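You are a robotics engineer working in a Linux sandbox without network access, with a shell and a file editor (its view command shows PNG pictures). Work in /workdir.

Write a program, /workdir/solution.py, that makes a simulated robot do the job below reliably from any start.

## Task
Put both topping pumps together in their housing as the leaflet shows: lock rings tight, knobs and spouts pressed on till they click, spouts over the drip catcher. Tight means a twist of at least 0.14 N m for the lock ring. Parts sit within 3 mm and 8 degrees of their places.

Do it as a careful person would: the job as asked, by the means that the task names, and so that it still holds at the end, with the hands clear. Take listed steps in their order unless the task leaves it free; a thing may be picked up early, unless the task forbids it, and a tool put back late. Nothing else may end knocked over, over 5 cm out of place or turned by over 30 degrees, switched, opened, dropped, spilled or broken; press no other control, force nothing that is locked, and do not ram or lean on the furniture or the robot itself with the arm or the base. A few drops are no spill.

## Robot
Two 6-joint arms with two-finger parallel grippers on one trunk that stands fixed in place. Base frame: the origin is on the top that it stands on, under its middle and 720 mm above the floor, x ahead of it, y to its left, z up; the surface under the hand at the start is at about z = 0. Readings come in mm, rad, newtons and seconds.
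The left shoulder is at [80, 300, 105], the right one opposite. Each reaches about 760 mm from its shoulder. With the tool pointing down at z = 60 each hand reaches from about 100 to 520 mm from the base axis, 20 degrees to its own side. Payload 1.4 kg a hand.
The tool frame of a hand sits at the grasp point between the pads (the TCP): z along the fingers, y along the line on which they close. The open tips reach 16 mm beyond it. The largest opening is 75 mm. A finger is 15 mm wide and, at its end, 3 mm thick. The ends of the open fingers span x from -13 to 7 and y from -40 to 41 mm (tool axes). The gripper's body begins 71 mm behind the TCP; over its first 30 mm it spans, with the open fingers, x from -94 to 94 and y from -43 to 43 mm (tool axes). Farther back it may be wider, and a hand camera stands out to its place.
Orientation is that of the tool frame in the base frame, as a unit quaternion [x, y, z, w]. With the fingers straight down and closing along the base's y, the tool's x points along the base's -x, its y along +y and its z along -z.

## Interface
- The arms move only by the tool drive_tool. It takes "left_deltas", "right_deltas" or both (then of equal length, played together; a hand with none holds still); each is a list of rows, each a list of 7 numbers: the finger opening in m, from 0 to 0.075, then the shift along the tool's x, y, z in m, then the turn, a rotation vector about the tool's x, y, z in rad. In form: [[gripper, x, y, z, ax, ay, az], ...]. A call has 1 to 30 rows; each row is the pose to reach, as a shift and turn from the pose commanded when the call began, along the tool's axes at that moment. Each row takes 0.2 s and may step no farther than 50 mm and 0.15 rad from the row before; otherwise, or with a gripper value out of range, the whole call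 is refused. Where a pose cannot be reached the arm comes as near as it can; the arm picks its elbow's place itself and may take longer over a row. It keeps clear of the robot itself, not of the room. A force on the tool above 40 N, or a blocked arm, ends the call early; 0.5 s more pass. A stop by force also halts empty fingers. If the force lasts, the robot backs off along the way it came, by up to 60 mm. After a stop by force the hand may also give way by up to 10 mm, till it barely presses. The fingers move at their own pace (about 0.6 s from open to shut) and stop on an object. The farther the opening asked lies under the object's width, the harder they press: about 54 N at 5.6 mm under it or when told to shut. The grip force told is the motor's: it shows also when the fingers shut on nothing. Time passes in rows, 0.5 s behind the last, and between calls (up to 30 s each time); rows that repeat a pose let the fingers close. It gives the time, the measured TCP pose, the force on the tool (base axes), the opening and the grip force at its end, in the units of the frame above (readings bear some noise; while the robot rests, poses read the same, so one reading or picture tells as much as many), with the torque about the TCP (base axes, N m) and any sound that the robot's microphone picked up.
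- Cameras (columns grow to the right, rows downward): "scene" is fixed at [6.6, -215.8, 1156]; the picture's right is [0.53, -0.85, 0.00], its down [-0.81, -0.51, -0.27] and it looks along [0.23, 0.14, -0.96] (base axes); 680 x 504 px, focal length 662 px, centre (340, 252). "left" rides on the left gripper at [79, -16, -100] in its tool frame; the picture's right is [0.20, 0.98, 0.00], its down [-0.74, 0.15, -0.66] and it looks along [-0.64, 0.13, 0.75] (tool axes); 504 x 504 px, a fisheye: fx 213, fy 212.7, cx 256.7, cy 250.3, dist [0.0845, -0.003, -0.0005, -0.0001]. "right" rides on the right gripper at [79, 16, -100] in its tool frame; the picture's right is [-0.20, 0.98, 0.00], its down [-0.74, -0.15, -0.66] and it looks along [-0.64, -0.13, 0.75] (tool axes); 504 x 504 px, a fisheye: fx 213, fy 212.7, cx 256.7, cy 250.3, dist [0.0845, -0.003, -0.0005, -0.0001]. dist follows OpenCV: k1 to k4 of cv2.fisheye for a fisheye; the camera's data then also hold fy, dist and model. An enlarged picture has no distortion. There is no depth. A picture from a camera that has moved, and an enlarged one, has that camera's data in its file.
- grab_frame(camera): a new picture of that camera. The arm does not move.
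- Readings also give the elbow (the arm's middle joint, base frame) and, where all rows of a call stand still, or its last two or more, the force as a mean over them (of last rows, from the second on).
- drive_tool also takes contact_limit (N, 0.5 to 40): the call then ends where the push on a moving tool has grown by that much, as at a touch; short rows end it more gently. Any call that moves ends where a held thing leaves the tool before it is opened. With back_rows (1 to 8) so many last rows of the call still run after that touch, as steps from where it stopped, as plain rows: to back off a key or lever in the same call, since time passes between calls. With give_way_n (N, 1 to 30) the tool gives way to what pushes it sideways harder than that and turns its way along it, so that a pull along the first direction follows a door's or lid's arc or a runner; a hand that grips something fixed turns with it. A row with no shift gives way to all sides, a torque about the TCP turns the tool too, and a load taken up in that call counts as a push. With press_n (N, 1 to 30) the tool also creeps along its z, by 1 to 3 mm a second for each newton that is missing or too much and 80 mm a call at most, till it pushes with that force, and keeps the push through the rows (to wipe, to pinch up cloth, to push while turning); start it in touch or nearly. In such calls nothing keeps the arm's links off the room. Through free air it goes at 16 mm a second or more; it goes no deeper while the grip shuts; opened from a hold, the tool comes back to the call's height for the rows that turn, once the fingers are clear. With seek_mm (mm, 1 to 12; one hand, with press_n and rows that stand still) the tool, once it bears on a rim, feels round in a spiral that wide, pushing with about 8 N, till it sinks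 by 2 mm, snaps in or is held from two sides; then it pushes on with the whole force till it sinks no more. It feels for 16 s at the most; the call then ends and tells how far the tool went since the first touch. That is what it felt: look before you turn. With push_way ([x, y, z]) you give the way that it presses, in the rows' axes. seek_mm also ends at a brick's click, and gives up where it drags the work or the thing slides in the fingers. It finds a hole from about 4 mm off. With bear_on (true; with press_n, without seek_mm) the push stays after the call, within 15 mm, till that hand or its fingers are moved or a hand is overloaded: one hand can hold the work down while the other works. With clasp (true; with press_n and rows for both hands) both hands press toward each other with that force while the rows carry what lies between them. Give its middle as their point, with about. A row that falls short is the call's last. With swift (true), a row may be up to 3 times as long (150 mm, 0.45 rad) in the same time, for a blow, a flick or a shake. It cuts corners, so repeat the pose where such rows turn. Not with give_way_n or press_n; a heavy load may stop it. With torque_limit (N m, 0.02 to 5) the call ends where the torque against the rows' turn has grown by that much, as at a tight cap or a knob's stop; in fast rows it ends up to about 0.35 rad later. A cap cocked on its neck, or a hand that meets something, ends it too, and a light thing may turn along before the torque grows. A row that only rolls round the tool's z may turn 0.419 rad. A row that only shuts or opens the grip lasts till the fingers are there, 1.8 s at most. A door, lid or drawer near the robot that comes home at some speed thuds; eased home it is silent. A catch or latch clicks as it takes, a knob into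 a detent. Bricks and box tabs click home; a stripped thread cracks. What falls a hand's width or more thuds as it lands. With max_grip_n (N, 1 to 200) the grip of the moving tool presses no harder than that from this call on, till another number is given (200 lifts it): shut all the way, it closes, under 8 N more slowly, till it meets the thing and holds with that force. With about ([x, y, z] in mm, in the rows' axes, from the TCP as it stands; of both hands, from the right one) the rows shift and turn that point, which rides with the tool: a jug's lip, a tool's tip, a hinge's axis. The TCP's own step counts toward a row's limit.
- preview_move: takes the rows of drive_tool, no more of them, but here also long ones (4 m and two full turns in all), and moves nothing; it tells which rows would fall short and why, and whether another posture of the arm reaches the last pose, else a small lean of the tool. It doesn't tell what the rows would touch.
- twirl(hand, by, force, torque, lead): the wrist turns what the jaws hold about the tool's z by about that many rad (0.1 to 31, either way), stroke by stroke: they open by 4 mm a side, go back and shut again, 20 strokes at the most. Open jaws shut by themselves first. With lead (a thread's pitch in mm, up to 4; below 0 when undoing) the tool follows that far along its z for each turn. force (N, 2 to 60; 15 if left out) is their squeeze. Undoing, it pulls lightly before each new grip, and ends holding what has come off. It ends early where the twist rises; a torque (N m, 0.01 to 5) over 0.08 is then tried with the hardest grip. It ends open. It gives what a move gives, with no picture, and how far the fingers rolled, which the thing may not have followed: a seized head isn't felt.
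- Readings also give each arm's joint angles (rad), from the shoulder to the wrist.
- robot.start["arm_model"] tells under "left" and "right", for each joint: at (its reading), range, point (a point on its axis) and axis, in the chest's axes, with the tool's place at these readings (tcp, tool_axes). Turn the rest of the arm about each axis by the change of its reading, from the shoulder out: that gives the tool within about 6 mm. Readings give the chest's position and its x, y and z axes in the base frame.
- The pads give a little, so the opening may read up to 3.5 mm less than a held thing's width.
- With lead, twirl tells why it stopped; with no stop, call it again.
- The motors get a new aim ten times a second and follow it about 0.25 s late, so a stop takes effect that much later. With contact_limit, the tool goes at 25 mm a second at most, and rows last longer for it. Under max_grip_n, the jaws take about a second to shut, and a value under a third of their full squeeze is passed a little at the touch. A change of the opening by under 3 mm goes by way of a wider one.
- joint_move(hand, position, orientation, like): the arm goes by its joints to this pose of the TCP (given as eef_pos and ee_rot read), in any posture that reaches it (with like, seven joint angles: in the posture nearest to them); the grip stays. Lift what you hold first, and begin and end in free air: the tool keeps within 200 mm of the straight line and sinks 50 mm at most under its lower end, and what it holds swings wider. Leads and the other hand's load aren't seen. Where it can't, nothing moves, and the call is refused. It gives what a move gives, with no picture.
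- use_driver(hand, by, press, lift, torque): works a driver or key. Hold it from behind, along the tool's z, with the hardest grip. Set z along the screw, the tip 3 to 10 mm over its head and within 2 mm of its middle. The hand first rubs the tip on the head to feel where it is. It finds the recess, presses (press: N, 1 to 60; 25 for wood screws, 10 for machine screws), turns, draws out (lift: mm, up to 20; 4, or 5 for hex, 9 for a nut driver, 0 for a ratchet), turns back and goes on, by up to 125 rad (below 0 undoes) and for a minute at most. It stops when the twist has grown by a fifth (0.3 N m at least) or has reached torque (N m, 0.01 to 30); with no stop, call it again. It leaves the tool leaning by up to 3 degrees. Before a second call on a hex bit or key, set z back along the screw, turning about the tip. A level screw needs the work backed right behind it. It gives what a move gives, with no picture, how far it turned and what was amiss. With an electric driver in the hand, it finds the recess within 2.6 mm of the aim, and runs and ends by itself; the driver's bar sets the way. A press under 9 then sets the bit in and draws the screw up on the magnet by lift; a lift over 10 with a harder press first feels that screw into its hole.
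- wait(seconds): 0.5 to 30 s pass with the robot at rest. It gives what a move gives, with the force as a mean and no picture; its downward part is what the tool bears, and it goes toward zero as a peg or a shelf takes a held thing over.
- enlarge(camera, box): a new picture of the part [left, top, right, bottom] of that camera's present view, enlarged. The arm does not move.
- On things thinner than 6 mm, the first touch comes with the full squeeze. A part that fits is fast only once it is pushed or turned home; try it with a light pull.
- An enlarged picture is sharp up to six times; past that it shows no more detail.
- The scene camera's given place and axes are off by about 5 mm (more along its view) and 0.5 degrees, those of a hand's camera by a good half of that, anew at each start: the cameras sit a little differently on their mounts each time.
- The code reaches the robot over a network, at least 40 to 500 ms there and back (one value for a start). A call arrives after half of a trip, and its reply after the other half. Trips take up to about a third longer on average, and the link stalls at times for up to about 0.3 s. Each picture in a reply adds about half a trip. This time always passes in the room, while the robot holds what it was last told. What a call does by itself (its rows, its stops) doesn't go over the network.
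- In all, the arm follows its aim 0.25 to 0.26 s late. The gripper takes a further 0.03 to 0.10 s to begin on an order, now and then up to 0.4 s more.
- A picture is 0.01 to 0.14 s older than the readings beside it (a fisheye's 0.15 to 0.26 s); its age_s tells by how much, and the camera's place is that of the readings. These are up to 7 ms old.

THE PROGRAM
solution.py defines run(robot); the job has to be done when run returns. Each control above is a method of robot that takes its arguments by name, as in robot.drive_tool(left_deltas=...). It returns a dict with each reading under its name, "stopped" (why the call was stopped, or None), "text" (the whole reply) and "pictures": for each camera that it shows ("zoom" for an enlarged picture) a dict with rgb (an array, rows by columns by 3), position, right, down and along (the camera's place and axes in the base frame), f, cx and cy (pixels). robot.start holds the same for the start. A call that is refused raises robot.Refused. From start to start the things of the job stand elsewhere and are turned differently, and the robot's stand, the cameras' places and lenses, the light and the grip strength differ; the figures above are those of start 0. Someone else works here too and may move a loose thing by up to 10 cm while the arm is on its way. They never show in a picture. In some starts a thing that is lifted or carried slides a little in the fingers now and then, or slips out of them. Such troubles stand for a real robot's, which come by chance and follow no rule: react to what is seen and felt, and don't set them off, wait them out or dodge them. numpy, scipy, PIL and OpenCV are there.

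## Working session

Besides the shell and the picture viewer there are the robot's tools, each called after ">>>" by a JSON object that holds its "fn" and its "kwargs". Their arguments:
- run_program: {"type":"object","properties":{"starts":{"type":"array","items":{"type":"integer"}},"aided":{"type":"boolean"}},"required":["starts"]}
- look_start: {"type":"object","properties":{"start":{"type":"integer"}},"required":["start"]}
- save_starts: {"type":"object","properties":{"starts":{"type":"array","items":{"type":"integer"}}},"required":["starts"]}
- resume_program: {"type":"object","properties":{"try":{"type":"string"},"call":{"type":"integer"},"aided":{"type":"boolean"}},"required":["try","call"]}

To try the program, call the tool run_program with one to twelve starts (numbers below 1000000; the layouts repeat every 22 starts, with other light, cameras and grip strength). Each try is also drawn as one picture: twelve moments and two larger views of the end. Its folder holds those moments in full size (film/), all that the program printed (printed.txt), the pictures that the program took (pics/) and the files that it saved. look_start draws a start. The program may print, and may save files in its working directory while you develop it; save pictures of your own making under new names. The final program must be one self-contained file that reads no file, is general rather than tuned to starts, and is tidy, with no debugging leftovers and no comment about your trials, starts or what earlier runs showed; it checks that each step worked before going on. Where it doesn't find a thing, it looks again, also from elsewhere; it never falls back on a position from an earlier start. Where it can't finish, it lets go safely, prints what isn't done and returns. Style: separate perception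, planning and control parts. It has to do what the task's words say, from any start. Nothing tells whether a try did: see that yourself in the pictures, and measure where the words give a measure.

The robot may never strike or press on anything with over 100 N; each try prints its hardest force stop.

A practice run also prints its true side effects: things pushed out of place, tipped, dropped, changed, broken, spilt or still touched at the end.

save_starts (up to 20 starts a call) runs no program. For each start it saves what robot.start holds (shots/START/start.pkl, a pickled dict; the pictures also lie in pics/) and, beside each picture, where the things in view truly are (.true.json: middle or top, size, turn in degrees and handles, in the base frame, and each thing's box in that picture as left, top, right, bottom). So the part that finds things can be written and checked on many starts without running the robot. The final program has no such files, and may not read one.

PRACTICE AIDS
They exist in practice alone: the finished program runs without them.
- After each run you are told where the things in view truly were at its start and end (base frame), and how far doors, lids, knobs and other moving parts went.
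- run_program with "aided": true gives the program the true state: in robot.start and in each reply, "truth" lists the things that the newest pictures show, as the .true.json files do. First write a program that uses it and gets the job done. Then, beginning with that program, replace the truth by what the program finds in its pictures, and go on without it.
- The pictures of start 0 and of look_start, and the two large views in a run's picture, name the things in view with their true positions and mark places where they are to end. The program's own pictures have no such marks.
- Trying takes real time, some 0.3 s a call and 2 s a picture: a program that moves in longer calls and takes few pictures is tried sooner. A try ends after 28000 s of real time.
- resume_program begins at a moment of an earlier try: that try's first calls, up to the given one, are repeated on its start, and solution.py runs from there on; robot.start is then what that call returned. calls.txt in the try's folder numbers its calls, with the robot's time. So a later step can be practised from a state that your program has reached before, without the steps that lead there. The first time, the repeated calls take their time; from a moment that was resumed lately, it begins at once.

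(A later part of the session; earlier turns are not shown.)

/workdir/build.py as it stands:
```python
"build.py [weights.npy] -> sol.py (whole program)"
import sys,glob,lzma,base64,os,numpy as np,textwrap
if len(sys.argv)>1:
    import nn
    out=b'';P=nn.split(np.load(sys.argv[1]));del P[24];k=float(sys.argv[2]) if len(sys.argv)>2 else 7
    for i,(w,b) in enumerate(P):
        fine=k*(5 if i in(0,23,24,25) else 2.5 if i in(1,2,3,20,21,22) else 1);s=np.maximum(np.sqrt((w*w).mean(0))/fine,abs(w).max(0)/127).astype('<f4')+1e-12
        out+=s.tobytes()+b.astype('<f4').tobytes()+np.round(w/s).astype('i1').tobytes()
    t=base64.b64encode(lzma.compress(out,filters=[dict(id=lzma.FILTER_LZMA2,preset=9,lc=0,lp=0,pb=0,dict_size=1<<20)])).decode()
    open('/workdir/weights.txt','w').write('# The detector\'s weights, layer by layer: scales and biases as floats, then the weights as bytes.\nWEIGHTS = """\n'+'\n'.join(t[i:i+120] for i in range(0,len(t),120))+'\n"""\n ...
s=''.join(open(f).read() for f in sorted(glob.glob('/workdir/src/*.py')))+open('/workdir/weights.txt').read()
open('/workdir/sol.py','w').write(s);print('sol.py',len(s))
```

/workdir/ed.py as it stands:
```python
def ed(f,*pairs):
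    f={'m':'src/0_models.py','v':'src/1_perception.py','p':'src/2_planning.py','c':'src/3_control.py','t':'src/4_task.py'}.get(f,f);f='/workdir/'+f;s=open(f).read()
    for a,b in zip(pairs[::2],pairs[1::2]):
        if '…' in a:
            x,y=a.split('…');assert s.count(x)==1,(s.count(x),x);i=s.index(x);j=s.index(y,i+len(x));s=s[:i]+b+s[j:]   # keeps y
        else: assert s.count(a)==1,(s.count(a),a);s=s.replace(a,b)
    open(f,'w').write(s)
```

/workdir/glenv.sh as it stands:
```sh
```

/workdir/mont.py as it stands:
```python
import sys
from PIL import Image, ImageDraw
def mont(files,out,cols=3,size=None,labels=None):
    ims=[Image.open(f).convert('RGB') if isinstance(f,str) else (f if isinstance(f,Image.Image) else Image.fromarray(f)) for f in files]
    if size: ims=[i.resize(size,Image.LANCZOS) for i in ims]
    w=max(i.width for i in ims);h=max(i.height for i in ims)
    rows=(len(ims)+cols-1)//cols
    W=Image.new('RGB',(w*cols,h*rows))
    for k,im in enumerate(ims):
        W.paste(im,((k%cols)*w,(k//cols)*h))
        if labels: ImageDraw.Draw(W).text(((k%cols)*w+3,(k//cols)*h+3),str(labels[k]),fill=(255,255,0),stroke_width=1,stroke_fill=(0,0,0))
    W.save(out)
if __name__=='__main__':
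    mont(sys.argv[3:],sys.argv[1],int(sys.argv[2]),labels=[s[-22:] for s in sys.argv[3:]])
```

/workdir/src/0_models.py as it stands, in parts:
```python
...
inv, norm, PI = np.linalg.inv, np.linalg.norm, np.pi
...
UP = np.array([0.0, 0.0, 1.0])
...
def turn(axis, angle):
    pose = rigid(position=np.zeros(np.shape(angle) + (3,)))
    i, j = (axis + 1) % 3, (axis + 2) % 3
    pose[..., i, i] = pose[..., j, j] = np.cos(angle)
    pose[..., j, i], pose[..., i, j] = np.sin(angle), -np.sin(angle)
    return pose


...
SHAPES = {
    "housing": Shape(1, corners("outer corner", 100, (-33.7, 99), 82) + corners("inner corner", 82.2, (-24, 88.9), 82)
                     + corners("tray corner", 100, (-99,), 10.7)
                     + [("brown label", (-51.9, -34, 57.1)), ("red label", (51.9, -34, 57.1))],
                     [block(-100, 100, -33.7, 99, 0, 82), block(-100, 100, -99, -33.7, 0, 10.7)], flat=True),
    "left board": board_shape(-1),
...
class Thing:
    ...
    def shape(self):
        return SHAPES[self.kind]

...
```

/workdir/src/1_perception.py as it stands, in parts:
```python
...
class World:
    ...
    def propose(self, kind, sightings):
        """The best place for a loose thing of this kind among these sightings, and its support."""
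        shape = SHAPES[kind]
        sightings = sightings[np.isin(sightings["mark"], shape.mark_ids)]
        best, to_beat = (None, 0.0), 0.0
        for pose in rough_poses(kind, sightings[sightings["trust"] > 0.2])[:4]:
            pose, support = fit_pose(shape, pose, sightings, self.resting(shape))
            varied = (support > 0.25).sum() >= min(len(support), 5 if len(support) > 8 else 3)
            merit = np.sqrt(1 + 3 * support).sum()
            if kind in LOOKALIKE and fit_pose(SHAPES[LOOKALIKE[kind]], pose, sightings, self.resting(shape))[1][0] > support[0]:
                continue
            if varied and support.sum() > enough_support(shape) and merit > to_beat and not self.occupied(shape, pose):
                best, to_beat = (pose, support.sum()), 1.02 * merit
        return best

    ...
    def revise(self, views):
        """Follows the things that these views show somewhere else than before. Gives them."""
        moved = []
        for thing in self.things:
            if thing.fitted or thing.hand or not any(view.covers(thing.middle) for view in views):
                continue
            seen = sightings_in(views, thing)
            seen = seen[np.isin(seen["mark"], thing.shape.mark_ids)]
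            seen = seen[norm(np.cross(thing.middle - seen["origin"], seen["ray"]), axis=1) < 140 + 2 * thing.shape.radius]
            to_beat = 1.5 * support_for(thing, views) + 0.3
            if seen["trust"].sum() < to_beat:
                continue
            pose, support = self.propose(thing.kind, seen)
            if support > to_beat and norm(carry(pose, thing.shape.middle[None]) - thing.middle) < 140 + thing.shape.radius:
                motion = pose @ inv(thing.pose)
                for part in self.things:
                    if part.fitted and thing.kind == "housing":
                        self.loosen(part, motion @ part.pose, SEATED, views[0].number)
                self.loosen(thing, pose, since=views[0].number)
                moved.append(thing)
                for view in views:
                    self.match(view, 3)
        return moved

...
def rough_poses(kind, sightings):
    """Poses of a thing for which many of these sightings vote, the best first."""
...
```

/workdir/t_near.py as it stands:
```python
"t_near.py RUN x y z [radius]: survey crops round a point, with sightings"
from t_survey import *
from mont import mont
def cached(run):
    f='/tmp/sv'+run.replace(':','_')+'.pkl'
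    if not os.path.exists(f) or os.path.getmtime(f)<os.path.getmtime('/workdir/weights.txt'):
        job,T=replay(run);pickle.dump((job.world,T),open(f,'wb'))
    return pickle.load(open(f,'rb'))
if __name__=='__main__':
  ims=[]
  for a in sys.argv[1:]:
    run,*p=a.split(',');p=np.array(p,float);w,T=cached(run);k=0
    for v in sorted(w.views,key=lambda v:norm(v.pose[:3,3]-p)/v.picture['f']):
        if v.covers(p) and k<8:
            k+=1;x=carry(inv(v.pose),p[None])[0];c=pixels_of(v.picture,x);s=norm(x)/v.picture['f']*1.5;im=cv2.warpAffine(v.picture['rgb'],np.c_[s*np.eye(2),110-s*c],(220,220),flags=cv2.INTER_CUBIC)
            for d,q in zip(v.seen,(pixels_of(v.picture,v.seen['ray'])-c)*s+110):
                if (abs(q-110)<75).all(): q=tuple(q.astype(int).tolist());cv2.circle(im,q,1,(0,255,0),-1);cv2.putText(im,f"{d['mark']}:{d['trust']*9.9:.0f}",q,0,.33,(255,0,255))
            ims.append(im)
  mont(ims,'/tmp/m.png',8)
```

>>> {"fn": "run_program", "kwargs": {"starts": [89,90,92,95,96,100,101,103,104,106,107,109], "aided": true}}

```text
start 89: the program ran to its end; ended at 213 s after 158 calls; force stops 0; side effects: none; picture: runs/019_start89/film.png
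truly, at the start (base frame, mm): pump housing middle [303.0, -125.0, 41.0], turned -90.0 degrees; drip catcher middle [468.0, -621.0, 10.0], turned -173.0 degrees; pump jar middle [470.0, 224.0, 58.0], turned -178.0 degrees; pump body middle [462.0, 37.0, 65.0], turned -178.0 degrees; return spring middle [88.0, -77.0, 35.0], turned 133.0 degrees; plunger middle [242.0, 108.0, 50.0], turned -53.0 degrees; pump jar middle [441.0, -454.0, 58.0], turned 70.0 degrees; pump body middle [408.0, -321.0, 65.0], turned -87.0 degrees; return spring middle [355.0, -540.0, 35.0], turned 62.0 degrees; plunger middle [70.0, -414.0, 42.0], turned -163.0 degrees; lock ring middle [140.0, 92.0, 9.0], turned 141.0 degrees; pump knob middle [317.0, 206.0, 22.0], turned 86.0 degrees; spout middle [302.0, 314.0, 8.0], turned 49.0 degrees; lock ring middle [179.0, -555.0, 9.0], turned -129.0 degrees; pump knob middle [42.0, -168.0, 13.0], turned -136.0 degrees; spout middle [138.0, -150.0, 8.0], turned 51.0 degrees
truly, at the end (base frame, mm): pump housing middle [303.0, -125.0, 41.0], turned -90.0 degrees; drip catcher middle [468.0, -621.0, 10.0], turned -173.0 degrees; pump jar middle [470.0, 224.0, 58.0], turned -178.0 degrees; return spring middle [88.0, -77.0, 35.0], turned 133.0 degrees; plunger middle [242.0, 108.0, 50.0], turned -53.0 degrees; pump jar middle [441.0, -454.0, 58.0], turned 70.0 degrees; pump body middle [406.0, -321.0, 64.0], turned -87.0 degrees; valve ball middle [132.0, -314.0, 8.0], turned 138.0 degrees; return spring middle [355.0, -540.0, 35.0], turned 62.0 degrees; plunger middle [70.0, -414.0, 42.0], turned -163.0 degrees; lock ring middle [140.0, 92.0, 9.0], turned 141.0 degrees; pump knob middle [317.0, 206.0, 22.0], turned 86.0 degrees; spout middle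 [302.0, 314.0, 8.0], turned 49.0 degrees; lock ring middle [179.0, -555.0, 9.0], turned -129.0 degrees; pump knob middle [42.0, -168.0, 13.0], turned -136.0 degrees; spout middle [138.0, -150.0, 8.0], turned 51.0 degrees
done 0 fitted 0 missing []

start 90: the program ran to its end; ended at 148 s after 114 calls; force stops 0; side effects: none; picture: runs/019_start90/film.png
truly, at the start (base frame, mm): pump housing middle [303.0, 175.0, 41.0], turned -90.0 degrees; drip catcher middle [385.0, -253.0, 10.0], turned -179.0 degrees; pump jar middle [380.0, 571.0, 55.0], turned -3.0 degrees; pump body middle [413.0, 372.0, 65.0], turned -90.0 degrees; valve ball middle [105.0, 484.0, 8.0], turned 148.0 degrees; return spring middle [503.0, 573.0, 35.0], turned 109.0 degrees; plunger middle [134.0, 363.0, 42.0], turned -7.0 degrees; pump jar middle [406.0, -132.0, 58.0], turned 0.0 degrees; pump body middle [413.0, -22.0, 65.0], turned -90.0 degrees; valve ball middle [245.0, -173.0, 16.0], turned -172.0 degrees; return spring middle [471.0, 79.0, 11.0], turned 176.0 degrees; plunger middle [147.0, 306.0, 42.0], turned 43.0 degrees; lock ring middle [294.0, 321.0, 17.0], turned 65.0 degrees; pump knob middle [116.0, 588.0, 13.0], turned 111.0 degrees; spout middle [311.0, 545.0, 8.0], turned -116.0 degrees; pump knob middle [211.0, -6.0, 21.0], turned -150.0 degrees
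truly, at the end (base frame, mm): pump housing middle [303.0, 175.0, 41.0], turned -90.0 degrees; drip catcher middle [385.0, -253.0, 10.0], turned -179.0 degrees; pump jar middle [380.0, 571.0, 55.0], turned -3.0 degrees; pump body middle [413.0, 372.0, 65.0], turned -90.0 degrees; valve ball middle [105.0, 484.0, 8.0], turned 148.0 degrees; return spring middle [503.0, 573.0, 35.0], turned 109.0 degrees; plunger middle [134.0, 363.0, 42.0], turned -7.0 degrees; pump body middle [413.0, -22.0, 65.0], turned -90.0 degrees; return spring middle [471.0, 79.0, 11.0], turned 176.0 degrees; plunger middle [147.0, 306.0, 42.0], turned 43.0 degrees; lock ring middle [294.0, 321.0, 17.0], turned 65.0 degrees; pump knob middle [116.0, 588.0, 13.0], turned 111.0 degrees; spout middle [311.0, 545.0, 8.0], turned -116.0 degrees; pump knob middle [211.0, -6.0, 21.0], turned -150.0 degrees; spout middle [154.0, 82.0, 8.0], turned -169.0 degrees
done 0 fitted 0 missing []

start 92: the program ran to its end; ended at 189 s after 116 calls; force stops 0; side effects: none; picture: runs/019_start92/film.png
truly, at the start (base frame, mm): pump housing middle [325.0, -212.0, 41.0], turned -94.0 degrees; drip catcher middle [364.0, -765.0, 10.0], turned -175.0 degrees; pump jar middle [384.0, 79.0, 58.0], turned -142.0 degrees; pump body middle [413.0, -28.0, 65.0], turned -90.0 degrees; return spring middle [350.0, 169.0, 35.0], turned 3.0 degrees; plunger middle [84.0, -48.0, 42.0], turned -152.0 degrees; pump jar middle [583.0, -566.0, 50.0], turned 160.0 degrees; pump body middle [413.0, -422.0, 65.0], turned -90.0 degrees; valve ball middle [66.0, -161.0, 8.0], turned -164.0 degrees; return spring middle [242.0, -398.0, 43.0], turned -52.0 degrees; plunger middle [374.0,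 -485.0, 50.0], turned 14.0 degrees; lock ring middle [90.0, 54.0, 9.0], turned 173.0 degrees; pump knob middle [402.0, 176.0, 13.0], turned 170.0 degrees; spout middle [200.0, 76.0, 17.0], turned 0.0 degrees; lock ring middle [375.0, -665.0, 9.0], turned 114.0 degrees; pump knob middle [475.0, -342.0, 13.0], turned -96.0 degrees
truly, at the end (base frame, mm): pump housing middle [325.0, -212.0, 41.0], turned -94.0 degrees; drip catcher middle [364.0, -765.0, 10.0], turned -175.0 degrees; pump jar middle [384.0, 79.0, 58.0], turned -142.0 degrees; pump body middle [413.0, -28.0, 65.0], turned -90.0 degrees; return spring middle [350.0, 169.0, 35.0], turned 3.0 degrees; plunger middle [84.0, -48.0, 42.0], turned -152.0 degrees; pump jar middle [583.0, -566.0, 50.0], turned 160.0 degrees; pump body middle [413.0, -422.0, 65.0], turned -90.0 degrees; valve ball middle [66.0, -161.0, 8.0], turned -164.0 degrees; return spring middle [242.0, -398.0, 43.0], turned -52.0 degrees; plunger middle [374.0, -485.0, 50.0], turned 14.0 degrees; lock ring middle [90.0, 54.0, 9.0], turned 173.0 degrees; pump knob middle [402.0, 176.0, 13.0], turned 170.0 degrees; spout middle [200.0, 76.0, 17.0], turned 0.0 degrees; lock ring middle [375.0, -665.0, 9.0], turned 114.0 degrees; pump knob middle [475.0, -342.0, 13.0], turned -96.0 degrees
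done 0 fitted 0 missing []

start 95: the program ran to its end; ended at 190 s after 118 calls; force stops 0; side effects: none; picture: runs/019_start95/film.png
truly, at the start (base frame, mm): pump housing middle [287.0, 184.0, 41.0], turned 93.0 degrees; drip catcher middle [516.0, -274.0, 10.0], turned -153.0 degrees; pump jar middle [334.0, 592.0, 50.0], turned -113.0 degrees; pump body middle [270.0, 355.0, 65.0], turned -85.0 degrees; valve ball middle [524.0, 529.0, 8.0], turned -168.0 degrees; return spring middle [375.0, 491.0, 43.0], turned -67.0 degrees; plunger middle [99.0, 191.0, 42.0], turned -13.0 degrees; pump jar middle [518.0, -116.0, 55.0], turned -117.0 degrees; pump body middle [387.0, -27.0, 65.0], turned 13.0 degrees; valve ball middle [434.0, 243.0, 8.0], turned 175.0 degrees; return spring middle [247.0, 39.0, 43.0], turned 69.0 degrees; plunger middle [189.0, -229.0, 42.0], turned 85.0 degrees; lock ring middle [116.0, 470.0, 9.0], turned 123.0 degrees; pump knob middle [230.0, 580.0, 13.0], turned -100.0 degrees; spout middle [195.0, 603.0, 8.0], turned 132.0 degrees; lock ring middle [349.0, -150.0, 17.0], turned -34.0 degrees
truly, at the end (base frame, mm): pump housing middle [287.0, 184.0, 41.0], turned 93.0 degrees; drip catcher middle [516.0, -274.0, 10.0], turned -153.0 degrees; pump jar middle [334.0, 592.0, 50.0], turned -113.0 degrees; pump body middle [270.0, 355.0, 65.0], turned -85.0 degrees; valve ball middle [524.0, 529.0, 8.0], turned -168.0 degrees; return spring middle [375.0, 491.0, 43.0], turned -67.0 degrees; plunger middle [99.0, 191.0, 42.0], turned -13.0 degrees; pump jar middle [518.0, -116.0, 55.0], turned -117.0 degrees; pump body middle [387.0, -27.0, 65.0], turned 13.0 degrees; plunger middle [189.0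, -229.0, 42.0], turned 85.0 degrees; lock ring middle [116.0, 470.0, 9.0], turned 123.0 degrees; pump knob middle [230.0, 580.0, 13.0], turned -100.0 degrees; spout middle [195.0, 603.0, 8.0], turned 132.0 degrees; lock ring middle [349.0, -150.0, 17.0], turned -34.0 degrees; pump knob middle [125.0, 29.0, 13.0], turned -59.0 degrees; spout middle [117.0, -83.0, 8.0], turned -165.0 degrees
done 0 fitted 0 missing []

start 96: the program ran to its end; ended at 198 s after 121 calls; force stops 0; side effects: none; picture: runs/019_start96/film.png
truly, at the start (base frame, mm): pump housing middle [319.0, -223.0, 41.0], turned -10.0 degrees; drip catcher middle [322.0, -735.0, 10.0], turned 30.0 degrees; pump jar middle [497.0, 101.0, 56.0], turned 7.0 degrees; pump body middle [381.0, -22.0, 65.0], turned 11.0 degrees; valve ball middle [145.0, 135.0, 8.0], turned -82.0 degrees; return spring middle [264.0, 184.0, 35.0], turned 158.0 degrees; plunger middle [514.0, -73.0, 36.0], turned -82.0 degrees; pump jar middle [496.0, -542.0, 56.0], turned 71.0 degrees; pump body middle [413.0, -422.0, 65.0], turned -90.0 degrees; valve ball middle [6.0, -463.0, 8.0], turned 107.0 degrees; return spring middle [105.0, -88.0, 35.0], turned 153.0 degrees; plunger middle [69.0, -638.0, 42.0], turned 26.0 degrees; lock ring middle [330.0, 182.0, 9.0], turned -159.0 degrees; pump knob middle [298.0, -42.0, 21.0], turned 171.0 degrees; spout middle [255.0, 91.0, 16.0], turned 169.0 degrees; lock ring middle [180.0, -486.0, 14.0], turned 67.0 degrees
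truly, at the end (base frame, mm): pump housing middle [319.0, -223.0, 41.0], turned -10.0 degrees; drip catcher middle [322.0, -735.0, 10.0], turned 30.0 degrees; pump jar middle [497.0, 101.0, 56.0], turned 7.0 degrees; pump body middle [381.0, -22.0, 65.0], turned 11.0 degrees; valve ball middle [145.0, 135.0, 8.0], turned -82.0 degrees; return spring middle [264.0, 184.0, 35.0], turned 158.0 degrees; plunger middle [514.0, -73.0, 36.0], turned -82.0 degrees; pump jar middle [496.0, -542.0, 56.0], turned 71.0 degrees; pump body middle [413.0, -422.0, 65.0], turned -90.0 degrees; valve ball middle [6.0, -463.0, 8.0], turned 107.0 degrees; return spring middle [105.0, -88.0, 35.0], turned 153.0 degrees; plunger middle [69.0, -638.0, 42.0], turned 26.0 degrees; lock ring middle [330.0, 182.0, 9.0], turned -159.0 degrees; pump knob middle [298.0, -42.0, 21.0], turned 171.0 degrees; spout middle [255.0, 91.0, 16.0], turned 169.0 degrees; lock ring middle [180.0, -486.0, 14.0], turned 67.0 degrees
done 0 fitted 0 missing []

start 100: the program ran to its end; ended at 149 s after 117 calls; force stops 0; side effects: none; picture: runs/019_start100/film.png
truly, at the start (base frame, mm): pump housing middle [179.0, -133.0, 41.0], turned -88.0 degrees; drip catcher middle [269.0, -582.0, 10.0], turned 168.0 degrees; pump jar middle [361.0, 239.0, 57.0], turned -1.0 degrees; pump body middle [383.0, 76.0, 65.0], turned 145.0 degrees; valve ball middle [556.0, 227.0, 8.0], turned -48.0 degrees; return spring middle [163.0, 150.0, 11.0], turned 90.0 degrees; plunger middle [142.0, 215.0, 9.0], turned 85.0 degrees; pump jar middle [523.0, -484.0, 54.0], turned -172.0 degrees; pump body middle [394.0, -328.0, 65.0], turned 83.0 degrees; valve ball middle [408.0, -142.0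, 8.0], turned 86.0 degrees; return spring middle [322.0, -149.0, 35.0], turned -175.0 degrees; plunger middle [441.0, -478.0, 50.0], turned -105.0 degrees; lock ring middle [120.0, 112.0, 9.0], turned -120.0 degrees; pump knob middle [324.0, -40.0, 13.0], turned -145.0 degrees; spout middle [431.0, 247.0, 13.0], turned 118.0 degrees; lock ring middle [382.0, -435.0, 17.0], turned -65.0 degrees
truly, at the end (base frame, mm): pump housing middle [179.0, -133.0, 41.0], turned -88.0 degrees; drip catcher middle [269.0, -582.0, 10.0], turned 168.0 degrees; pump jar middle [361.0, 239.0, 57.0], turned -1.0 degrees; pump body middle [383.0, 76.0, 65.0], turned 145.0 degrees; valve ball middle [556.0, 227.0, 8.0], turned -48.0 degrees; return spring middle [163.0, 150.0, 11.0], turned 90.0 degrees; plunger middle [142.0, 215.0, 9.0], turned 85.0 degrees; pump jar middle [523.0, -484.0, 54.0], turned -172.0 degrees; pump body middle [394.0, -328.0, 65.0], turned 83.0 degrees; valve ball middle [408.0, -142.0, 8.0], turned 86.0 degrees; return spring middle [322.0, -149.0, 35.0], turned -175.0 degrees; plunger middle [441.0, -478.0, 50.0], turned -105.0 degrees; lock ring middle [120.0, 112.0, 9.0], turned -120.0 degrees; pump knob middle [324.0, -40.0, 13.0], turned -145.0 degrees; spout middle [431.0, 247.0, 13.0], turned 118.0 degrees; lock ring middle [382.0, -435.0, 17.0], turned -65.0 degrees
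done 0 fitted 0 missing []

start 101: the program ran to its end; ended at 182 s after 121 calls; force stops 0; side effects: none; picture: runs/019_start101/film.png
truly, at the start (base frame, mm): pump housing middle [306.0, -66.0, 41.0], turned -96.0 degrees; drip catcher middle [140.0, -557.0, 10.0], turned 149.0 degrees; pump jar middle [446.0, 294.0, 55.0], turned 14.0 degrees; pump body middle [-17.0, 140.0, 57.0], turned 49.0 degrees; return spring middle [90.0, 46.0, 35.0], turned -72.0 degrees; plunger middle [283.0, 155.0, 50.0], turned -65.0 degrees; pump jar middle [401.0, -426.0, 58.0], turned 108.0 degrees; pump body middle [363.0, -272.0, 65.0], turned -90.0 degrees; valve ball middle [318.0, -211.0, 16.0], turned 118.0 degrees; return spring middle [299.0, -389.0, 43.0], turned 0.0 degrees; plunger middle [132.0, -65.0, 42.0], turned 158.0 degrees; lock ring middle [343.0, 91.0, 17.0], turned -76.0 degrees; pump knob middle [255.0, 400.0, 13.0], turned 146.0 degrees; spout middle [251.0, 307.0, 12.0], turned 120.0 degrees; lock ring middle [245.0, -303.0, 17.0], turned 149.0 degrees; pump knob middle [295.0, -466.0, 13.0], turned 145.0 degrees
truly, at the end (base frame, mm): pump housing middle [306.0, -66.0, 41.0], turned -96.0 degrees; drip catcher middle [140.0, -557.0, 10.0], turned 149.0 degrees; pump jar middle [446.0, 294.0, 55.0], turned 14.0 degrees; pump body middle [-17.0, 140.0, 57.0], turned 49.0 degrees; return spring middle [90.0, 46.0, 35.0], turned -72.0 degrees; plunger middle [283.0, 155.0, 50.0], turned -65.0 degrees; pump jar middle [401.0, -426.0, 58.0], turned 108.0 degrees; pump body middle [363.0, -272.0, 65.0], turned -90.0 degrees; return spring middle [299.0, -389.0, 43.0], turned 0.0 degrees; plunger middle [132.0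, -65.0, 42.0], turned 158.0 degrees; lock ring middle [343.0, 91.0, 17.0], turned -76.0 degrees; pump knob middle [255.0, 400.0, 13.0], turned 146.0 degrees; spout middle [251.0, 307.0, 12.0], turned 120.0 degrees; lock ring middle [245.0, -303.0, 17.0], turned 149.0 degrees; pump knob middle [295.0, -466.0, 13.0], turned 145.0 degrees; spout middle [182.0, -336.0, 18.0], turned -134.0 degrees
done 0 fitted 0 missing []

start 103: the program ran to its end; ended at 190 s after 124 calls; force stops 0; side effects: none; picture: runs/019_start103/film.png
truly, at the start (base frame, mm): pump housing middle [382.0, 55.0, 41.0], turned -89.0 degrees; drip catcher middle [281.0, -330.0, 10.0], turned -6.0 degrees; pump jar middle [372.0, 464.0, 56.0], turned 25.0 degrees; pump body middle [254.0, 281.0, 65.0], turned -87.0 degrees; valve ball middle [238.0, 219.0, 16.0], turned 141.0 degrees; return spring middle [270.0, 433.0, 43.0], turned -35.0 degrees; plunger middle [229.0, 110.0, 42.0], turned 175.0 degrees; pump jar middle [451.0, -229.0, 58.0], turned -156.0 degrees; pump body middle [413.0, -122.0, 65.0], turned -90.0 degrees; valve ball middle [120.0, 227.0, 8.0], turned -122.0 degrees; return spring middle [65.0, -132.0, 35.0], turned 68.0 degrees; plunger middle [124.0, -40.0, 42.0], turned -132.0 degrees; lock ring middle [577.0, 410.0, 9.0], turned 105.0 degrees; pump knob middle [452.0, 192.0, 13.0], turned -172.0 degrees; spout middle [165.0, 467.0, 9.0], turned 115.0 degrees; lock ring middle [273.0, -204.0, 17.0], turned -79.0 degrees
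truly, at the end (base frame, mm): pump housing middle [382.0, 55.0, 41.0], turned -89.0 degrees; drip catcher middle [281.0, -330.0, 10.0], turned -6.0 degrees; pump jar middle [372.0, 464.0, 56.0], turned 25.0 degrees; pump body middle [254.0, 281.0, 65.0], turned -87.0 degrees; valve ball middle [238.0, 219.0, 16.0], turned 141.0 degrees; return spring middle [270.0, 433.0, 43.0], turned -35.0 degrees; plunger middle [229.0, 110.0, 42.0], turned 175.0 degrees; pump jar middle [451.0, -229.0, 58.0], turned -156.0 degrees; pump body middle [413.0, -122.0, 65.0], turned -90.0 degrees; valve ball middle [120.0, 227.0, 8.0], turned -122.0 degrees; return spring middle [65.0, -132.0, 35.0], turned 68.0 degrees; plunger middle [124.0, -40.0, 42.0], turned -132.0 degrees; lock ring middle [577.0, 410.0, 9.0], turned 105.0 degrees; pump knob middle [452.0, 192.0, 13.0], turned -172.0 degrees; spout middle [165.0, 467.0, 9.0], turned 115.0 degrees; lock ring middle [273.0, -204.0, 17.0], turned -79.0 degrees
done 0 fitted 0 missing []

start 104: the program ran to its end; ended at 156 s after 138 calls; force stops 0; side effects: none; picture: runs/019_start104/film.png
truly, at the start (base frame, mm): pump housing middle [303.0, -225.0, 41.0], turned -90.0 degrees; drip catcher middle [400.0, -673.0, 10.0], turned 156.0 degrees; pump jar middle [497.0, 124.0, 56.0], turned 144.0 degrees; pump body middle [513.0, -2.0, 36.0], turned 180.0 degrees; valve ball middle [445.0, -261.0, 8.0], turned 95.0 degrees; return spring middle [145.0, 59.0, 35.0], turned 100.0 degrees; plunger middle [198.0, 175.0, 42.0], turned -22.0 degrees; pump jar middle [517.0, -508.0, 54.0], turned 25.0 degrees; pump body middle [393.0, -410.0, 65.0], turned 34.0 degrees; valve ball middle [333.0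, -558.0, 16.0], turned -180.0 degrees; return spring middle [52.0, -488.0, 35.0], turned 132.0 degrees; plunger middle [242.0, -629.0, 42.0], turned -138.0 degrees; lock ring middle [314.0, 191.0, 9.0], turned -150.0 degrees; pump knob middle [109.0, -4.0, 13.0], turned -10.0 degrees; spout middle [330.0, 78.0, 16.0], turned 104.0 degrees; lock ring middle [124.0, -529.0, 9.0], turned 166.0 degrees
truly, at the end (base frame, mm): pump housing middle [303.0, -225.0, 41.0], turned -90.0 degrees; drip catcher middle [400.0, -673.0, 10.0], turned 156.0 degrees; pump jar middle [497.0, 124.0, 56.0], turned 144.0 degrees; pump body middle [513.0, -2.0, 36.0], turned 180.0 degrees; valve ball middle [445.0, -261.0, 8.0], turned 95.0 degrees; return spring middle [145.0, 59.0, 35.0], turned 100.0 degrees; plunger middle [198.0, 175.0, 42.0], turned -22.0 degrees; pump jar middle [517.0, -508.0, 54.0], turned 25.0 degrees; pump body middle [393.0, -410.0, 65.0], turned 34.0 degrees; valve ball middle [333.0, -558.0, 16.0], turned -180.0 degrees; return spring middle [52.0, -488.0, 35.0], turned 132.0 degrees; plunger middle [242.0, -629.0, 42.0], turned -138.0 degrees; lock ring middle [314.0, 191.0, 9.0], turned -150.0 degrees; pump knob middle [109.0, -4.0, 13.0], turned -10.0 degrees; spout middle [330.0, 78.0, 16.0], turned 104.0 degrees; lock ring middle [124.0, -529.0, 9.0], turned 166.0 degrees
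done 0 fitted 0 missing []

start 106: the program ran to its end; ended at 200 s after 140 calls; force stops 0; side effects: none; picture: runs/019_start106/film.png
truly, at the start (base frame, mm): pump housing middle [302.0, -232.0, 41.0], turned -90.0 degrees; drip catcher middle [386.0, -720.0, 10.0], turned 47.0 degrees; pump jar middle [465.0, 152.0, 56.0], turned -111.0 degrees; pump body middle [453.0, -10.0, 65.0], turned 16.0 degrees; valve ball middle [129.0, 75.0, 8.0], turned -145.0 degrees; return spring middle [456.0, -177.0, 35.0], turned 124.0 degrees; plunger middle [333.0, 114.0, 50.0], turned 8.0 degrees; pump jar middle [507.0, -527.0, 55.0], turned -146.0 degrees; pump body middle [69.0, -595.0, 26.0], turned -2.0 degrees; valve ball middle [393.0, -450.0, 16.0], turned 50.0 degrees; return spring middle [-8.0, -519.0, 11.0], turned 128.0 degrees; plunger middle [156.0, -386.0, 42.0], turned 70.0 degrees; lock ring middle [367.0, 25.0, 17.0], turned -175.0 degrees; pump knob middle [438.0, -123.0, 13.0], turned -159.0 degrees; spout middle [273.0, 66.0, 16.0], turned 53.0 degrees; lock ring middle [455.0, -234.0, 9.0], turned 85.0 degrees
truly, at the end (base frame, mm): pump housing middle [302.0, -232.0, 41.0], turned -90.0 degrees; drip catcher middle [386.0, -720.0, 10.0], turned 47.0 degrees; pump jar middle [465.0, 152.0, 56.0], turned -111.0 degrees; pump body middle [453.0, -10.0, 65.0], turned 16.0 degrees; valve ball middle [129.0, 75.0, 8.0], turned -145.0 degrees; return spring middle [456.0, -177.0, 35.0], turned 124.0 degrees; plunger middle [333.0, 114.0, 50.0], turned 8.0 degrees; pump jar middle [507.0, -527.0, 55.0], turned -146.0 degrees; pump body middle [69.0, -595.0, 26.0], turned -2.0 degrees; valve ball middle [393.0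, -450.0, 16.0], turned 50.0 degrees; return spring middle [-8.0, -519.0, 11.0], turned 128.0 degrees; plunger middle [156.0, -386.0, 42.0], turned 70.0 degrees; lock ring middle [367.0, 25.0, 17.0], turned -175.0 degrees; pump knob middle [438.0, -123.0, 13.0], turned -159.0 degrees; spout middle [273.0, 66.0, 16.0], turned 53.0 degrees; lock ring middle [455.0, -234.0, 9.0], turned 85.0 degrees
done 0 fitted 0 missing []

start 107: the program ran to its end; ended at 234 s after 236 calls; force stops 0; side effects: none; picture: runs/019_start107/film.png
truly, at the start (base frame, mm): pump housing middle [388.0, -228.0, 41.0], turned 7.0 degrees; drip catcher middle [306.0, -726.0, 10.0], turned -153.0 degrees; pump jar middle [413.0, 72.0, 58.0], turned -90.0 degrees; pump body middle [384.0, 191.0, 57.0], turned 92.0 degrees; valve ball middle [276.0, 19.0, 16.0], turned -97.0 degrees; return spring middle [133.0, 149.0, 35.0], turned 20.0 degrees; pump jar middle [386.0, -577.0, 58.0], turned -144.0 degrees; pump body middle [413.0, -422.0, 65.0], turned -90.0 degrees; valve ball middle [85.0, -432.0, 8.0], turned 111.0 degrees; return spring middle [196.0, -230.0, 35.0], turned 60.0 degrees; plunger middle [601.0, -553.0, 42.0], turned 94.0 degrees; lock ring middle [250.0, 197.0, 9.0], turned -124.0 degrees; pump knob middle [136.0, 29.0, 13.0], turned 2.0 degrees; spout middle [449.0, -36.0, 18.0], turned -110.0 degrees; lock ring middle [33.0, -461.0, 9.0], turned -147.0 degrees; pump knob middle [158.0, -545.0, 13.0], turned 97.0 degrees
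truly, at the end (base frame, mm): pump housing middle [388.0, -228.0, 41.0], turned 7.0 degrees; drip catcher middle [306.0, -726.0, 10.0], turned -153.0 degrees; pump jar middle [413.0, 72.0, 58.0], turned -90.0 degrees; pump body middle [384.0, 191.0, 57.0], turned 92.0 degrees; valve ball middle [276.0, 19.0, 16.0], turned -97.0 degrees; return spring middle [133.0, 149.0, 35.0], turned 20.0 degrees; pump jar middle [386.0, -577.0, 58.0], turned -144.0 degrees; pump body middle [413.0, -422.0, 65.0], turned -90.0 degrees; valve ball middle [85.0, -432.0, 8.0], turned 111.0 degrees; return spring middle [196.0, -230.0, 35.0], turned 60.0 degrees; plunger middle [601.0, -553.0, 42.0], turned 94.0 degrees; lock ring middle [250.0, 197.0, 9.0], turned -124.0 degrees; pump knob middle [136.0, 29.0, 13.0], turned 2.0 degrees; spout middle [449.0, -36.0, 18.0], turned -110.0 degrees; lock ring middle [33.0, -461.0, 9.0], turned -147.0 degrees; pump knob middle [158.0, -545.0, 13.0], turned 97.0 degrees
done 0 fitted 0 missing []

start 109: the program ran to its end; ended at 293 s after 229 calls; force stops 0; side effects: none; picture: runs/019_start109/film.png
truly, at the start (base frame, mm): pump housing middle [317.0, 169.0, 41.0], turned -89.0 degrees; drip catcher middle [375.0, -314.0, 10.0], turned -44.0 degrees; pump jar middle [377.0, 537.0, 58.0], turned -153.0 degrees; pump body middle [413.0, 372.0, 65.0], turned -90.0 degrees; valve ball middle [119.0, 88.0, 8.0], turned -62.0 degrees; return spring middle [451.0, 270.0, 11.0], turned -179.0 degrees; plunger middle [238.0, 567.0, 42.0], turned 174.0 degrees; pump jar middle [452.0, -149.0, 58.0], turned -25.0 degrees; pump body middle [418.0, -27.0, 65.0], turned -93.0 degrees; valve ball middle [62.0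, 180.0, 8.0], turned 55.0 degrees; return spring middle [68.0, 110.0, 35.0], turned -124.0 degrees; plunger middle [344.0, -113.0, 50.0], turned 118.0 degrees; lock ring middle [129.0, 521.0, 9.0], turned 143.0 degrees; pump knob middle [277.0, 337.0, 21.0], turned -140.0 degrees; spout middle [239.0, 401.0, 16.0], turned -92.0 degrees; lock ring middle [260.0, -175.0, 17.0], turned -168.0 degrees
truly, at the end (base frame, mm): pump housing middle [317.0, 169.0, 41.0], turned -89.0 degrees; drip catcher middle [375.0, -314.0, 10.0], turned -44.0 degrees; pump jar middle [377.0, 537.0, 58.0], turned -153.0 degrees; pump body middle [413.0, 372.0, 65.0], turned -90.0 degrees; valve ball middle [119.0, 88.0, 8.0], turned -62.0 degrees; return spring middle [451.0, 270.0, 11.0], turned -179.0 degrees; plunger middle [238.0, 567.0, 42.0], turned 174.0 degrees; pump jar middle [452.0, -149.0, 58.0], turned -25.0 degrees; pump body middle [418.0, -27.0, 65.0], turned -93.0 degrees; valve ball middle [62.0, 180.0, 8.0], turned 55.0 degrees; return spring middle [68.0, 110.0, 35.0], turned -124.0 degrees; plunger middle [344.0, -113.0, 50.0], turned 118.0 degrees; lock ring middle [129.0, 521.0, 9.0], turned 143.0 degrees; pump knob middle [277.0, 337.0, 21.0], turned -140.0 degrees; spout middle [239.0, 401.0, 16.0], turned -92.0 degrees; lock ring middle [260.0, -175.0, 17.0], turned -168.0 degrees
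done 0 fitted 0 missing ['red knob']
```

```bash
cd /workdir; for d in runs/019_*; do s=${d##*start}; echo "$s L$((s%22)) $(grep -o 'MISSING.*' $d/log.txt) | $(grep ' final' $d/log.txt | cut -c19-400 | sed 's/\(left board\|right board\|leaflet\) @[^;]*;\?//g; s/  */ /g') $(grep -c 'travel False' $d/log.txt) $(grep Error $d/log.txt)"; done; cat label.py | head -80 | cut -c1-250
```

```text
100 L12 MISSING [] |  [] 0 
101 L13 MISSING [] | brown knob [-0.6 3.6 -0.6] 0/0 [] 0 
103 L15 MISSING [] |  [] 0 
104 L16 MISSING [] | body [-2.2 -0.5 3.3] 57/55; spring [-0.4 3.6 -0.2] 1/0; spout [9.7 7.5 0.7] 96/96 [] 0 
106 L18 MISSING [] | spring [-2.8 -2.6 0.7] 90/90 [] 0 
107 L19 MISSING ['spout'] | catcher [-0.2 -4.4 -1.3] 0/0; spout [11. 11.7 -2.6] 87/18 [] 0 
109 L21 MISSING ['red knob'] |  ['red knob'] 0 
89 L1 MISSING ['ball'] |  [] 0 
90 L2 MISSING [] |  [] 0 
92 L4 MISSING [] |  [] 0 
95 L7 MISSING [] |  [] 1 
96 L8 MISSING ['plunger'] | catcher [-0.1 -3.5 -1.1] 0/0 [] 1 
"label.py RUN:START... [-v]: labels the real pictures of aided harness runs -> data/rRUN.pkl   (. ./glenv.sh first)"
from rl import *
import synth,sol,glr,kin
from synth import MESH,KP,CLS,PG,loc,WK
from OpenGL.GL import *
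from sol import carry,inv,norm,unit,SHAPES,lean
from harness import NAME
KIND={'left board':'blue','right board':'teal','brown knob':'brown','red knob':'red'};N=640;TG=glr.Target(N,N,3);rng=np.random.default_rng(0)
for k in('blue','teal'): MESH[k]=[glr.Mesh(synth.models.build(k),synth.MATS)]
det=sol.Detector()
def check(v,truth):
    "per thing: 1 good, 0 wrong, None unknown"
    P={}
    for i,(k,T,h,f) in enumerate(v['things']):
        m=carry(T,SHAPES[k].middle[None])[0];c=[u for u in truth if u['name']==NAME.get(k)]
        if c:
            u=min(c,key=lambda u:norm(u['centre']-m))
            if norm(u['centre']-m)<60 or len(c)==2: P[i]=(m,np.array(u['centre']),u)
    ok=[None]*len(v['things'])
    if len(P)<4: return ok,[]
    a,b=[np.array([p[k] for p in P.values()]) for k in(0,1)];A=np.c_[(b-b.mean(0))/300,np.ones(len(b))];w=np.ones(len(a))
    for k in range(10):
        G=np.linalg.solve(A.T@(w[:,None]*A)+np.diag([.02,.02,.3,1e-6]),A.T@(w[:,None]*(a-b)));e=norm(a-b-A@G,axis=1);w=1/(1+(e/max(1.5,20*.6**k))**2)
    for (i,(m,c,u)),e in zip(P.items(),e):
        k,T=v['things'][i][:2];d=np.degrees(lean(T));dt=0 if k=='ball' else min(abs(d-u['tilt']),abs(180-d-u['tilt']) if k=='spring' else 999)
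        ok[i]=int(e<(3.5 if k=='spout' else 2.6) and dt<(3 if SHAPES[k].radius>40 and k!='spout' else 6))
    return ok,[u for u in truth if all(u is not p[2] or not ok[i] for i,p in P.items())]
def labels(p,v,ok,cams,stray):
    O=[(KIND.get(k,k),T) for k,T,h,f in v['things']];ok=list(ok)
    for h,(q,w) in v['tools'].items():
        F=cams[h].links(q);G=v['pose']@inv(v['mount']) if h==v['cam'] else F[-1]
        O+=[('palm',G),('finger',G@synth.tr(0,w/2,0)),('finger',G@np.diag([1.,-1,1,1])@synth.tr(0,w/2,0)),('l4',F[3]),('l3',F[2]),('l2',F[1]),('base',synth.tr(60,kin.BASE[h][1],0))]+[('cam'+h,G)]*(h!=v['cam'])
        ok+=[int(h==v['cam'])]*(len(O)-len(ok))
    O.append(('mast',np.eye(4)));H,W=p['rgb'].shape[:2];R=sol.rays_of(p,np.array([[W/2,H/2],[0,0],[W,0],[0,H],[W,H]]));a=min(np.arccos((R[1:]@R[0]).min()),1.1)
    C=v['pose']@inv(sol.levelling(R[0]));fp=N/2/np.tan(a);Ci=inv(C);TG.use();glUseProgram(PG);glUniformMatrix4fv(loc(PG,'VP'),1,True,(glr.proj(fp,N/2,N/2,N,N)@Ci).astype('f4'))
    for i,(k,T) in enumerate(O): glUniformMatrix4fv(loc(PG,'M'),1,True,T.astype('f4'));glUniform1f(loc(PG,'id'),i+1);MESH[k][0].draw()
    ids=TG.read(0)[...,3];D=TG.read(1)[...,3];L=[]
    for i,(k,T) in enumerate(O):
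        for name,pt,rho in KP.get(k,[]):
            P=carry(T,np.array([pt],float));Xc=carry(inv(v['pose']),P)[0];X=carry(Ci,P)[0];uo=sol.pixels_of(p,Xc)
            if X[2]<25 or (uo<-30).any() or (uo>[W+30,H+30]).any(): continue
            sc=(norm(Xc)+Xc[2])/2/p['f'];up=fp*X[:2]/X[2]+(N-1)/2;s=X[2]/fp;a,b=np.clip(up-rho/s*1.5,0,N).astype(int),np.clip(up+rho/s*1.5+2,0,N).astype(int);y,x=np.nonzero(ids[a[1]:b[1],a[0]:b[0]]==i+1);y+=a[1];x+=a[0];z=D[y,x]
            vis=(((x-(N-1)/2)*z/fp-X[0])**2+((y-(N-1)/2)*z/fp-X[1])**2+(z-X[2])**2<rho*rho).sum()*s*s*unit(X)[2]/(np.pi*rho*rho)
            if not ok[i] or not sol.in_picture(p['raw'],Xc,1): L.append((CLS.index(name),*uo,sc,-int(min(7,1+5/sc)),0))
            elif vis>.025 and sc<5: L.append((CLS.index(name),*uo,sc,vis>.09 and sc<2.8,WK[k]*(1+2*(i<len(v['things']) and bool(v['things'][i][2] or v['things'][i][3])))))
            elif sc<5: L.append((CLS.index(name),*uo,sc,0,0))
    lost=v['unsure']|{k for k,s in SHAPES.items() if sum(t[0]==k for t in v['things'])<s.count}|{k for k in NAME for u in stray if u['name']==NAME[k]}
    return np.float32(L).reshape(-1,6),{c for k in lost for c in SHAPES[k].mark_ids}
for run in [a for a in sys.argv[1:] if a[0]!='-']:
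    import harness
    d=rundir(run);C=calls(run);V=[v for v in stream(d+'/views.pkl') if v['call'] in C and C[v['call']][1]!='start' and v['call']<int(os.environ.get('UPTO',1e9))];cams=harness.load(max(glob.glob(d+'/ck*.pkl'),key=os.path.getmtime)).world.cameras;out=[
    import leaffit
    if V[0]['call']<45: LF,_,q=leaffit.fit([(pic(run,C[v['call']]),v['pose']) for v in V if v['call']<45],([T[0,3] for k,T,h,f in V[-1]['things'] if k=='right board'][0]+260,[T[1,3] for k,T,h,f in V[-1]['things'] if k=='housing'][0]));print('leaflet'
    else: LF,q=[T for k,T,h,f in V[-1]['things'] if k=='leaflet'][0],0
    col={}
    for v in V[:60]:
        p=pic(run,C[v['call']])
        for k,T,h,f in v['things']:
            x=carry(inv(v['pose'])@T,np.array([[0,0,22.]]))[0]
            if 'knob' in k and sol.in_picture(p,x,5):
                u=sol.pixels_of(p,x).astype(int);c=np.median(p['rgb'][u[1]-3:u[1]+4,u[0]-3:u[0]+4].reshape(-1,3),0)
                if c[0]>1.3*c[2]+20: col.setdefault(k,[]).append((c[1]-c[2])/(c[0]-c[2]))
    print({k[:3]:round(float(np.median(c)),2) for k,c in col.items()},end=' ');ren={k:'brown knob' if np.median(c)>.21 else 'red knob' for k,c in col.items()}
    for v in V: v['things']=[(ren.get(t[0],t[0]),*t[1:]) for t in v['things']]
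    for v in V: v['things']=[t for t in v['things'] if t[0]!='leaflet']+[('leaflet',LF,None,False)]
    for v in V:
        raw=pic(run,C[v['call']]);v['ok'],v['stray']=check(v,C[v['call']][3].get('truth') or []);seen=sol.placed(sol.View(0,'',raw,det,None,None).seen,v['pose']);v['fit']=0
        for k,T,h,f in v['things']:
            i,j,ag=sol.best_pairs(carry(T,SHAPES[k].marks),SHAPES[k].mark_ids,seen,1.5);S.setdefault(k,[]).append((*carry(T,SHAPES[k].marks).ravel(),ag@seen['trust'][j]));v['fit']+=ag@seen['trust'][j]
    S={k:np.array(s) for k,s in S.items()}
    for v in V:
        if v['fit']<2.5: continue
        v['ok'][-1]=1 if q>.085 else None;v['unsure']=set()
        for i,(k,T,h,f) in enumerate(v['things']):
            if v['ok'][i] is None: s=S[k];s=np.sort(s[abs(s[:,:-1]-carry(T,SHAPES[k].marks).ravel()).max(1)<2.5,-1])[-3:];v['ok'][i]=int(s.sum()>min(1.1*len(SHAPES[k].marks),5));v['unsure']|=set() if v['ok'][i] or f and k in('ball','spring') else {k}
        raw=pic(run,C[v['call']]);p=dict(sol.unstretched(raw),raw=raw);L,lost=labels(p,v,v['ok'],cams,v['stray']);w=L[:,5]*(L[:,4]>0)/np.maximum(L[:,3],.5)**2;hw=np.array(p['rgb'].shape[1::-1])
        for k in range(3):
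            if w.sum()<.3 or hw.min()<240: break
            c=np.clip(L[rng.choice(len(L),p=w/w.sum()),1:3]+rng.uniform(-60,60,2)-120,0,hw-240).astype(int);M=L[:,:5].copy();M[:,1:3]-=c;w=w*np.where((abs(M[:,1:3]-120)<100).all(1),.02,1)
            M=np.vstack([M[(abs(M[:,1:3]-120)<150).all(1)],np.float32([(c_,120,120,1,-60) for c_ in lost]).reshape(-1,5)]);out.append((np.ascontiguousarray(p['rgb'][c[1]:c[1]+240,c[0]:c[0]+240]),M))
```

```bash
cd /workdir; sed -n '/^def levelling/,/^def /p' src/0_models.py | head -8; grep "plan \|SETB" /tmp/plan_89.txt | cut -c1-150 | tail -20
```

```text
def levelling(direction):
    """The shortest turn that brings a direction upright."""
    axis = np.cross(direction, UP) + [1e-9, 0, 0]
    return to_pose(np.r_[0, 0, 0, axis / norm(axis) * np.arctan2(norm(axis), direction[Z])])


def lean(pose):
  89  184.8  SETBACK no grasp was found
  89  184.8  plan _ 4.5s
  90  186.4  SETBACK no grasp was found
  90  186.4  plan _ 5.1s
  91  188.4  SETBACK no grasp was found
  91  188.4  plan _ 4.5s
  92  190.0  SETBACK no grasp was found
  92  190.0  plan _ 4.6s
  93  191.8  SETBACK no grasp was found
  93  191.8  plan _ 4.9s
  94  193.8  SETBACK no grasp was found
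  94  193.8  plan _ 4.8s
  95  195.6  SETBACK no grasp was found
  95  195.6  plan <spring right from [ 354. -547.   35.] to [ 353. -181.  118.] w23.5 g[ 0.  0. 58.] gz[ 0.3  0.  -0.9] tilt 20/20> 1.3s
 110  223.4  plan <spring right from [ 87. -79.  36.] to [353. -77. 118.] w23.5 g[ 0.  0. 58.] gz[ 0.3  0.  -0.9] tilt 21/20> 0.5s
 125  252.2  plan <plunger right from [242. 106.  51.] to [353. -77. 104.] w10.0 g[ 0.  0. 70.] gz[ 0.3  0.  -0.9] tilt 20/20> 1.4s
 140  278.8  plan <plunger right from [  68. -418.   43.] to [ 353. -181.  104.] w10.0 g[-3.1  0.  78.5] gz[ 0.3  0.  -0.9] tilt 20/20> 0.3s
 154  310.6  plan <ring right from [ 177. -561.   10.] to [ 353. -181.  134.] w46.0 g[-3.4  0.  18.4] gz[ 0.3  0.  -0.9] tilt 20/20> 0.5s
 173  344.6  plan <ring right from [140.  90.  10.] to [353. -77. 134.] w46.0 g[-3.4  0.  18.4] gz[ 0.3  0.  -0.9] tilt 21/20> 0.2s
 201  394.4  plan <brown knob left from [318. 205.  21.] to [353. -77. 178.] w36.0 g[-2.5  0.  21.2] gz[ 0.6  0.  -0.8] tilt 38/38> 0.2s
```

```bash
cd /workdir; python3 t_near.py 019:109,277,337,21 019:109,273,-102,21 019:107,449,-36,18
```

```text
(no output)
```

View /tmp/m.png

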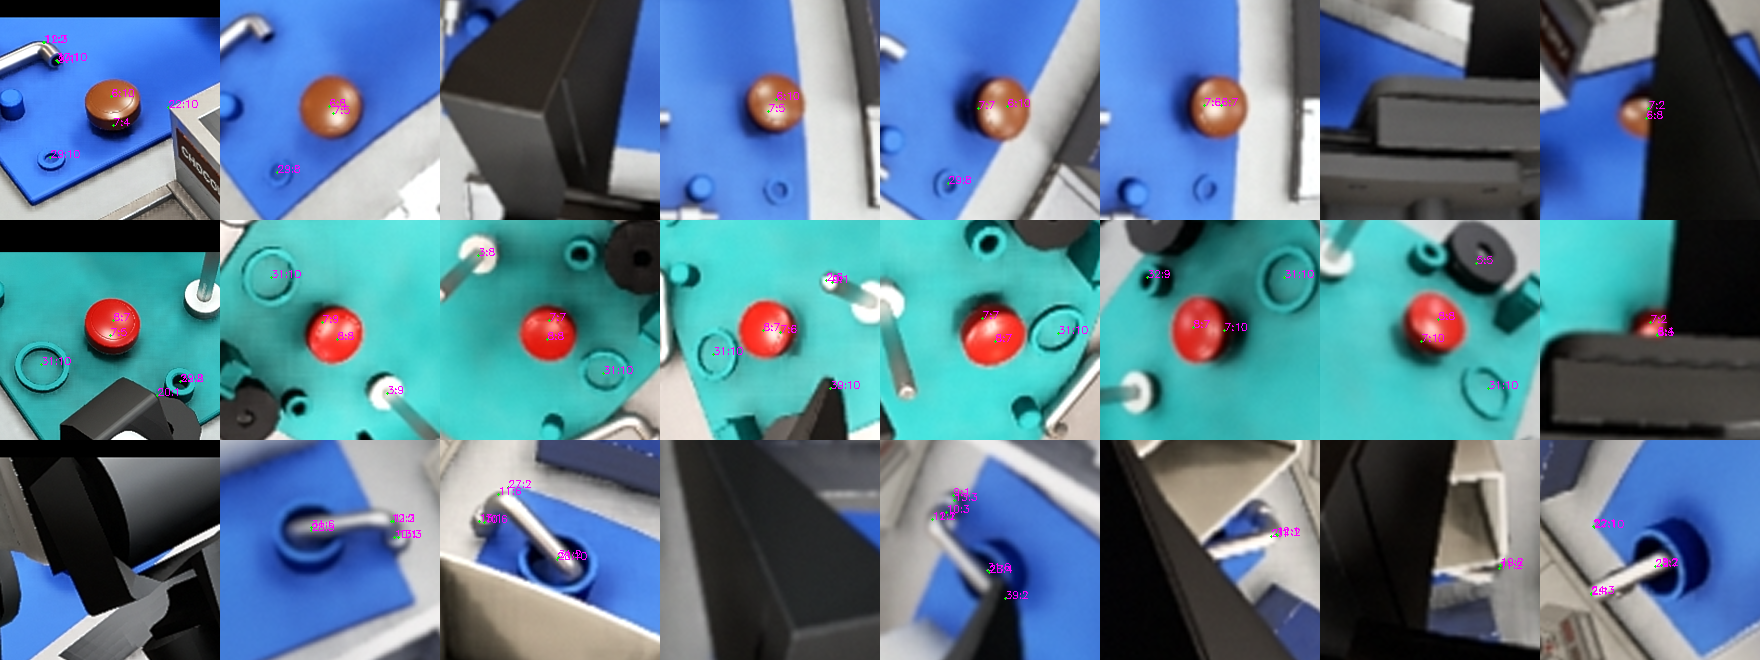

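```bash
cd /workdir; cat > e.py <<'E'
from ed import ed
ed('m','''    axis = np.cross(direction, UP) + [1e-9, 0, 0]…def lean''','''    heading = np.arctan2(direction[Y], direction[X])
    return turn(Z, heading) @ turn(Y, -np.arctan2(norm(direction[:2]), direction[Z])) @ turn(Z, -heading)


''')
ed('v','''        shape = SHAPES[kind]
        sightings = sightings[np.isin(sightings["mark"], shape.mark_ids)]
        best, to_beat = (None, 0.0), 0.0
        for pose in rough_poses(kind, sightings[sightings["trust"] > 0.2])[:4]:
''','''        shape, best, to_beat = SHAPES[kind], (None, 0.0), 0.0
        clear = sightings[np.isin(sightings["mark"], shape.mark_ids) & (sightings["trust"] > 0.2)]
        for pose in rough_poses(kind, clear)[:4]:
''','''            seen = seen[np.isin(seen["mark"], thing.shape.mark_ids)]
            seen = seen[norm(np.cross(thing.middle''','''            seen = seen[norm(np.cross(thing.middle''',
'''            if seen["trust"].sum() < to_beat:''','''            if seen["trust"] @ np.isin(seen["mark"], thing.shape.mark_ids) < to_beat:''')
E
python3 e.py; python3 build.py; (python3 t_plan.py 019:89 019:90 019:92 019:95 019:96 019:100 018:49 018:66 018:77 018:83 017:75 > ta.log 2>&1 &); python3 t_plan.py 019:101 019:103 019:104 019:106 019:107 019:109 017:80 016:64 013:3 013:6 013:10 2>&1 | tail -12 | cut -c1-250; sleep 20; tail -12 ta.log | cut -c1-250
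```

```text
sol.py 507752
Still running in the background as job /tmp/bash_jobs.1000/0a5d2bb19ac3 (pid 8808).
```

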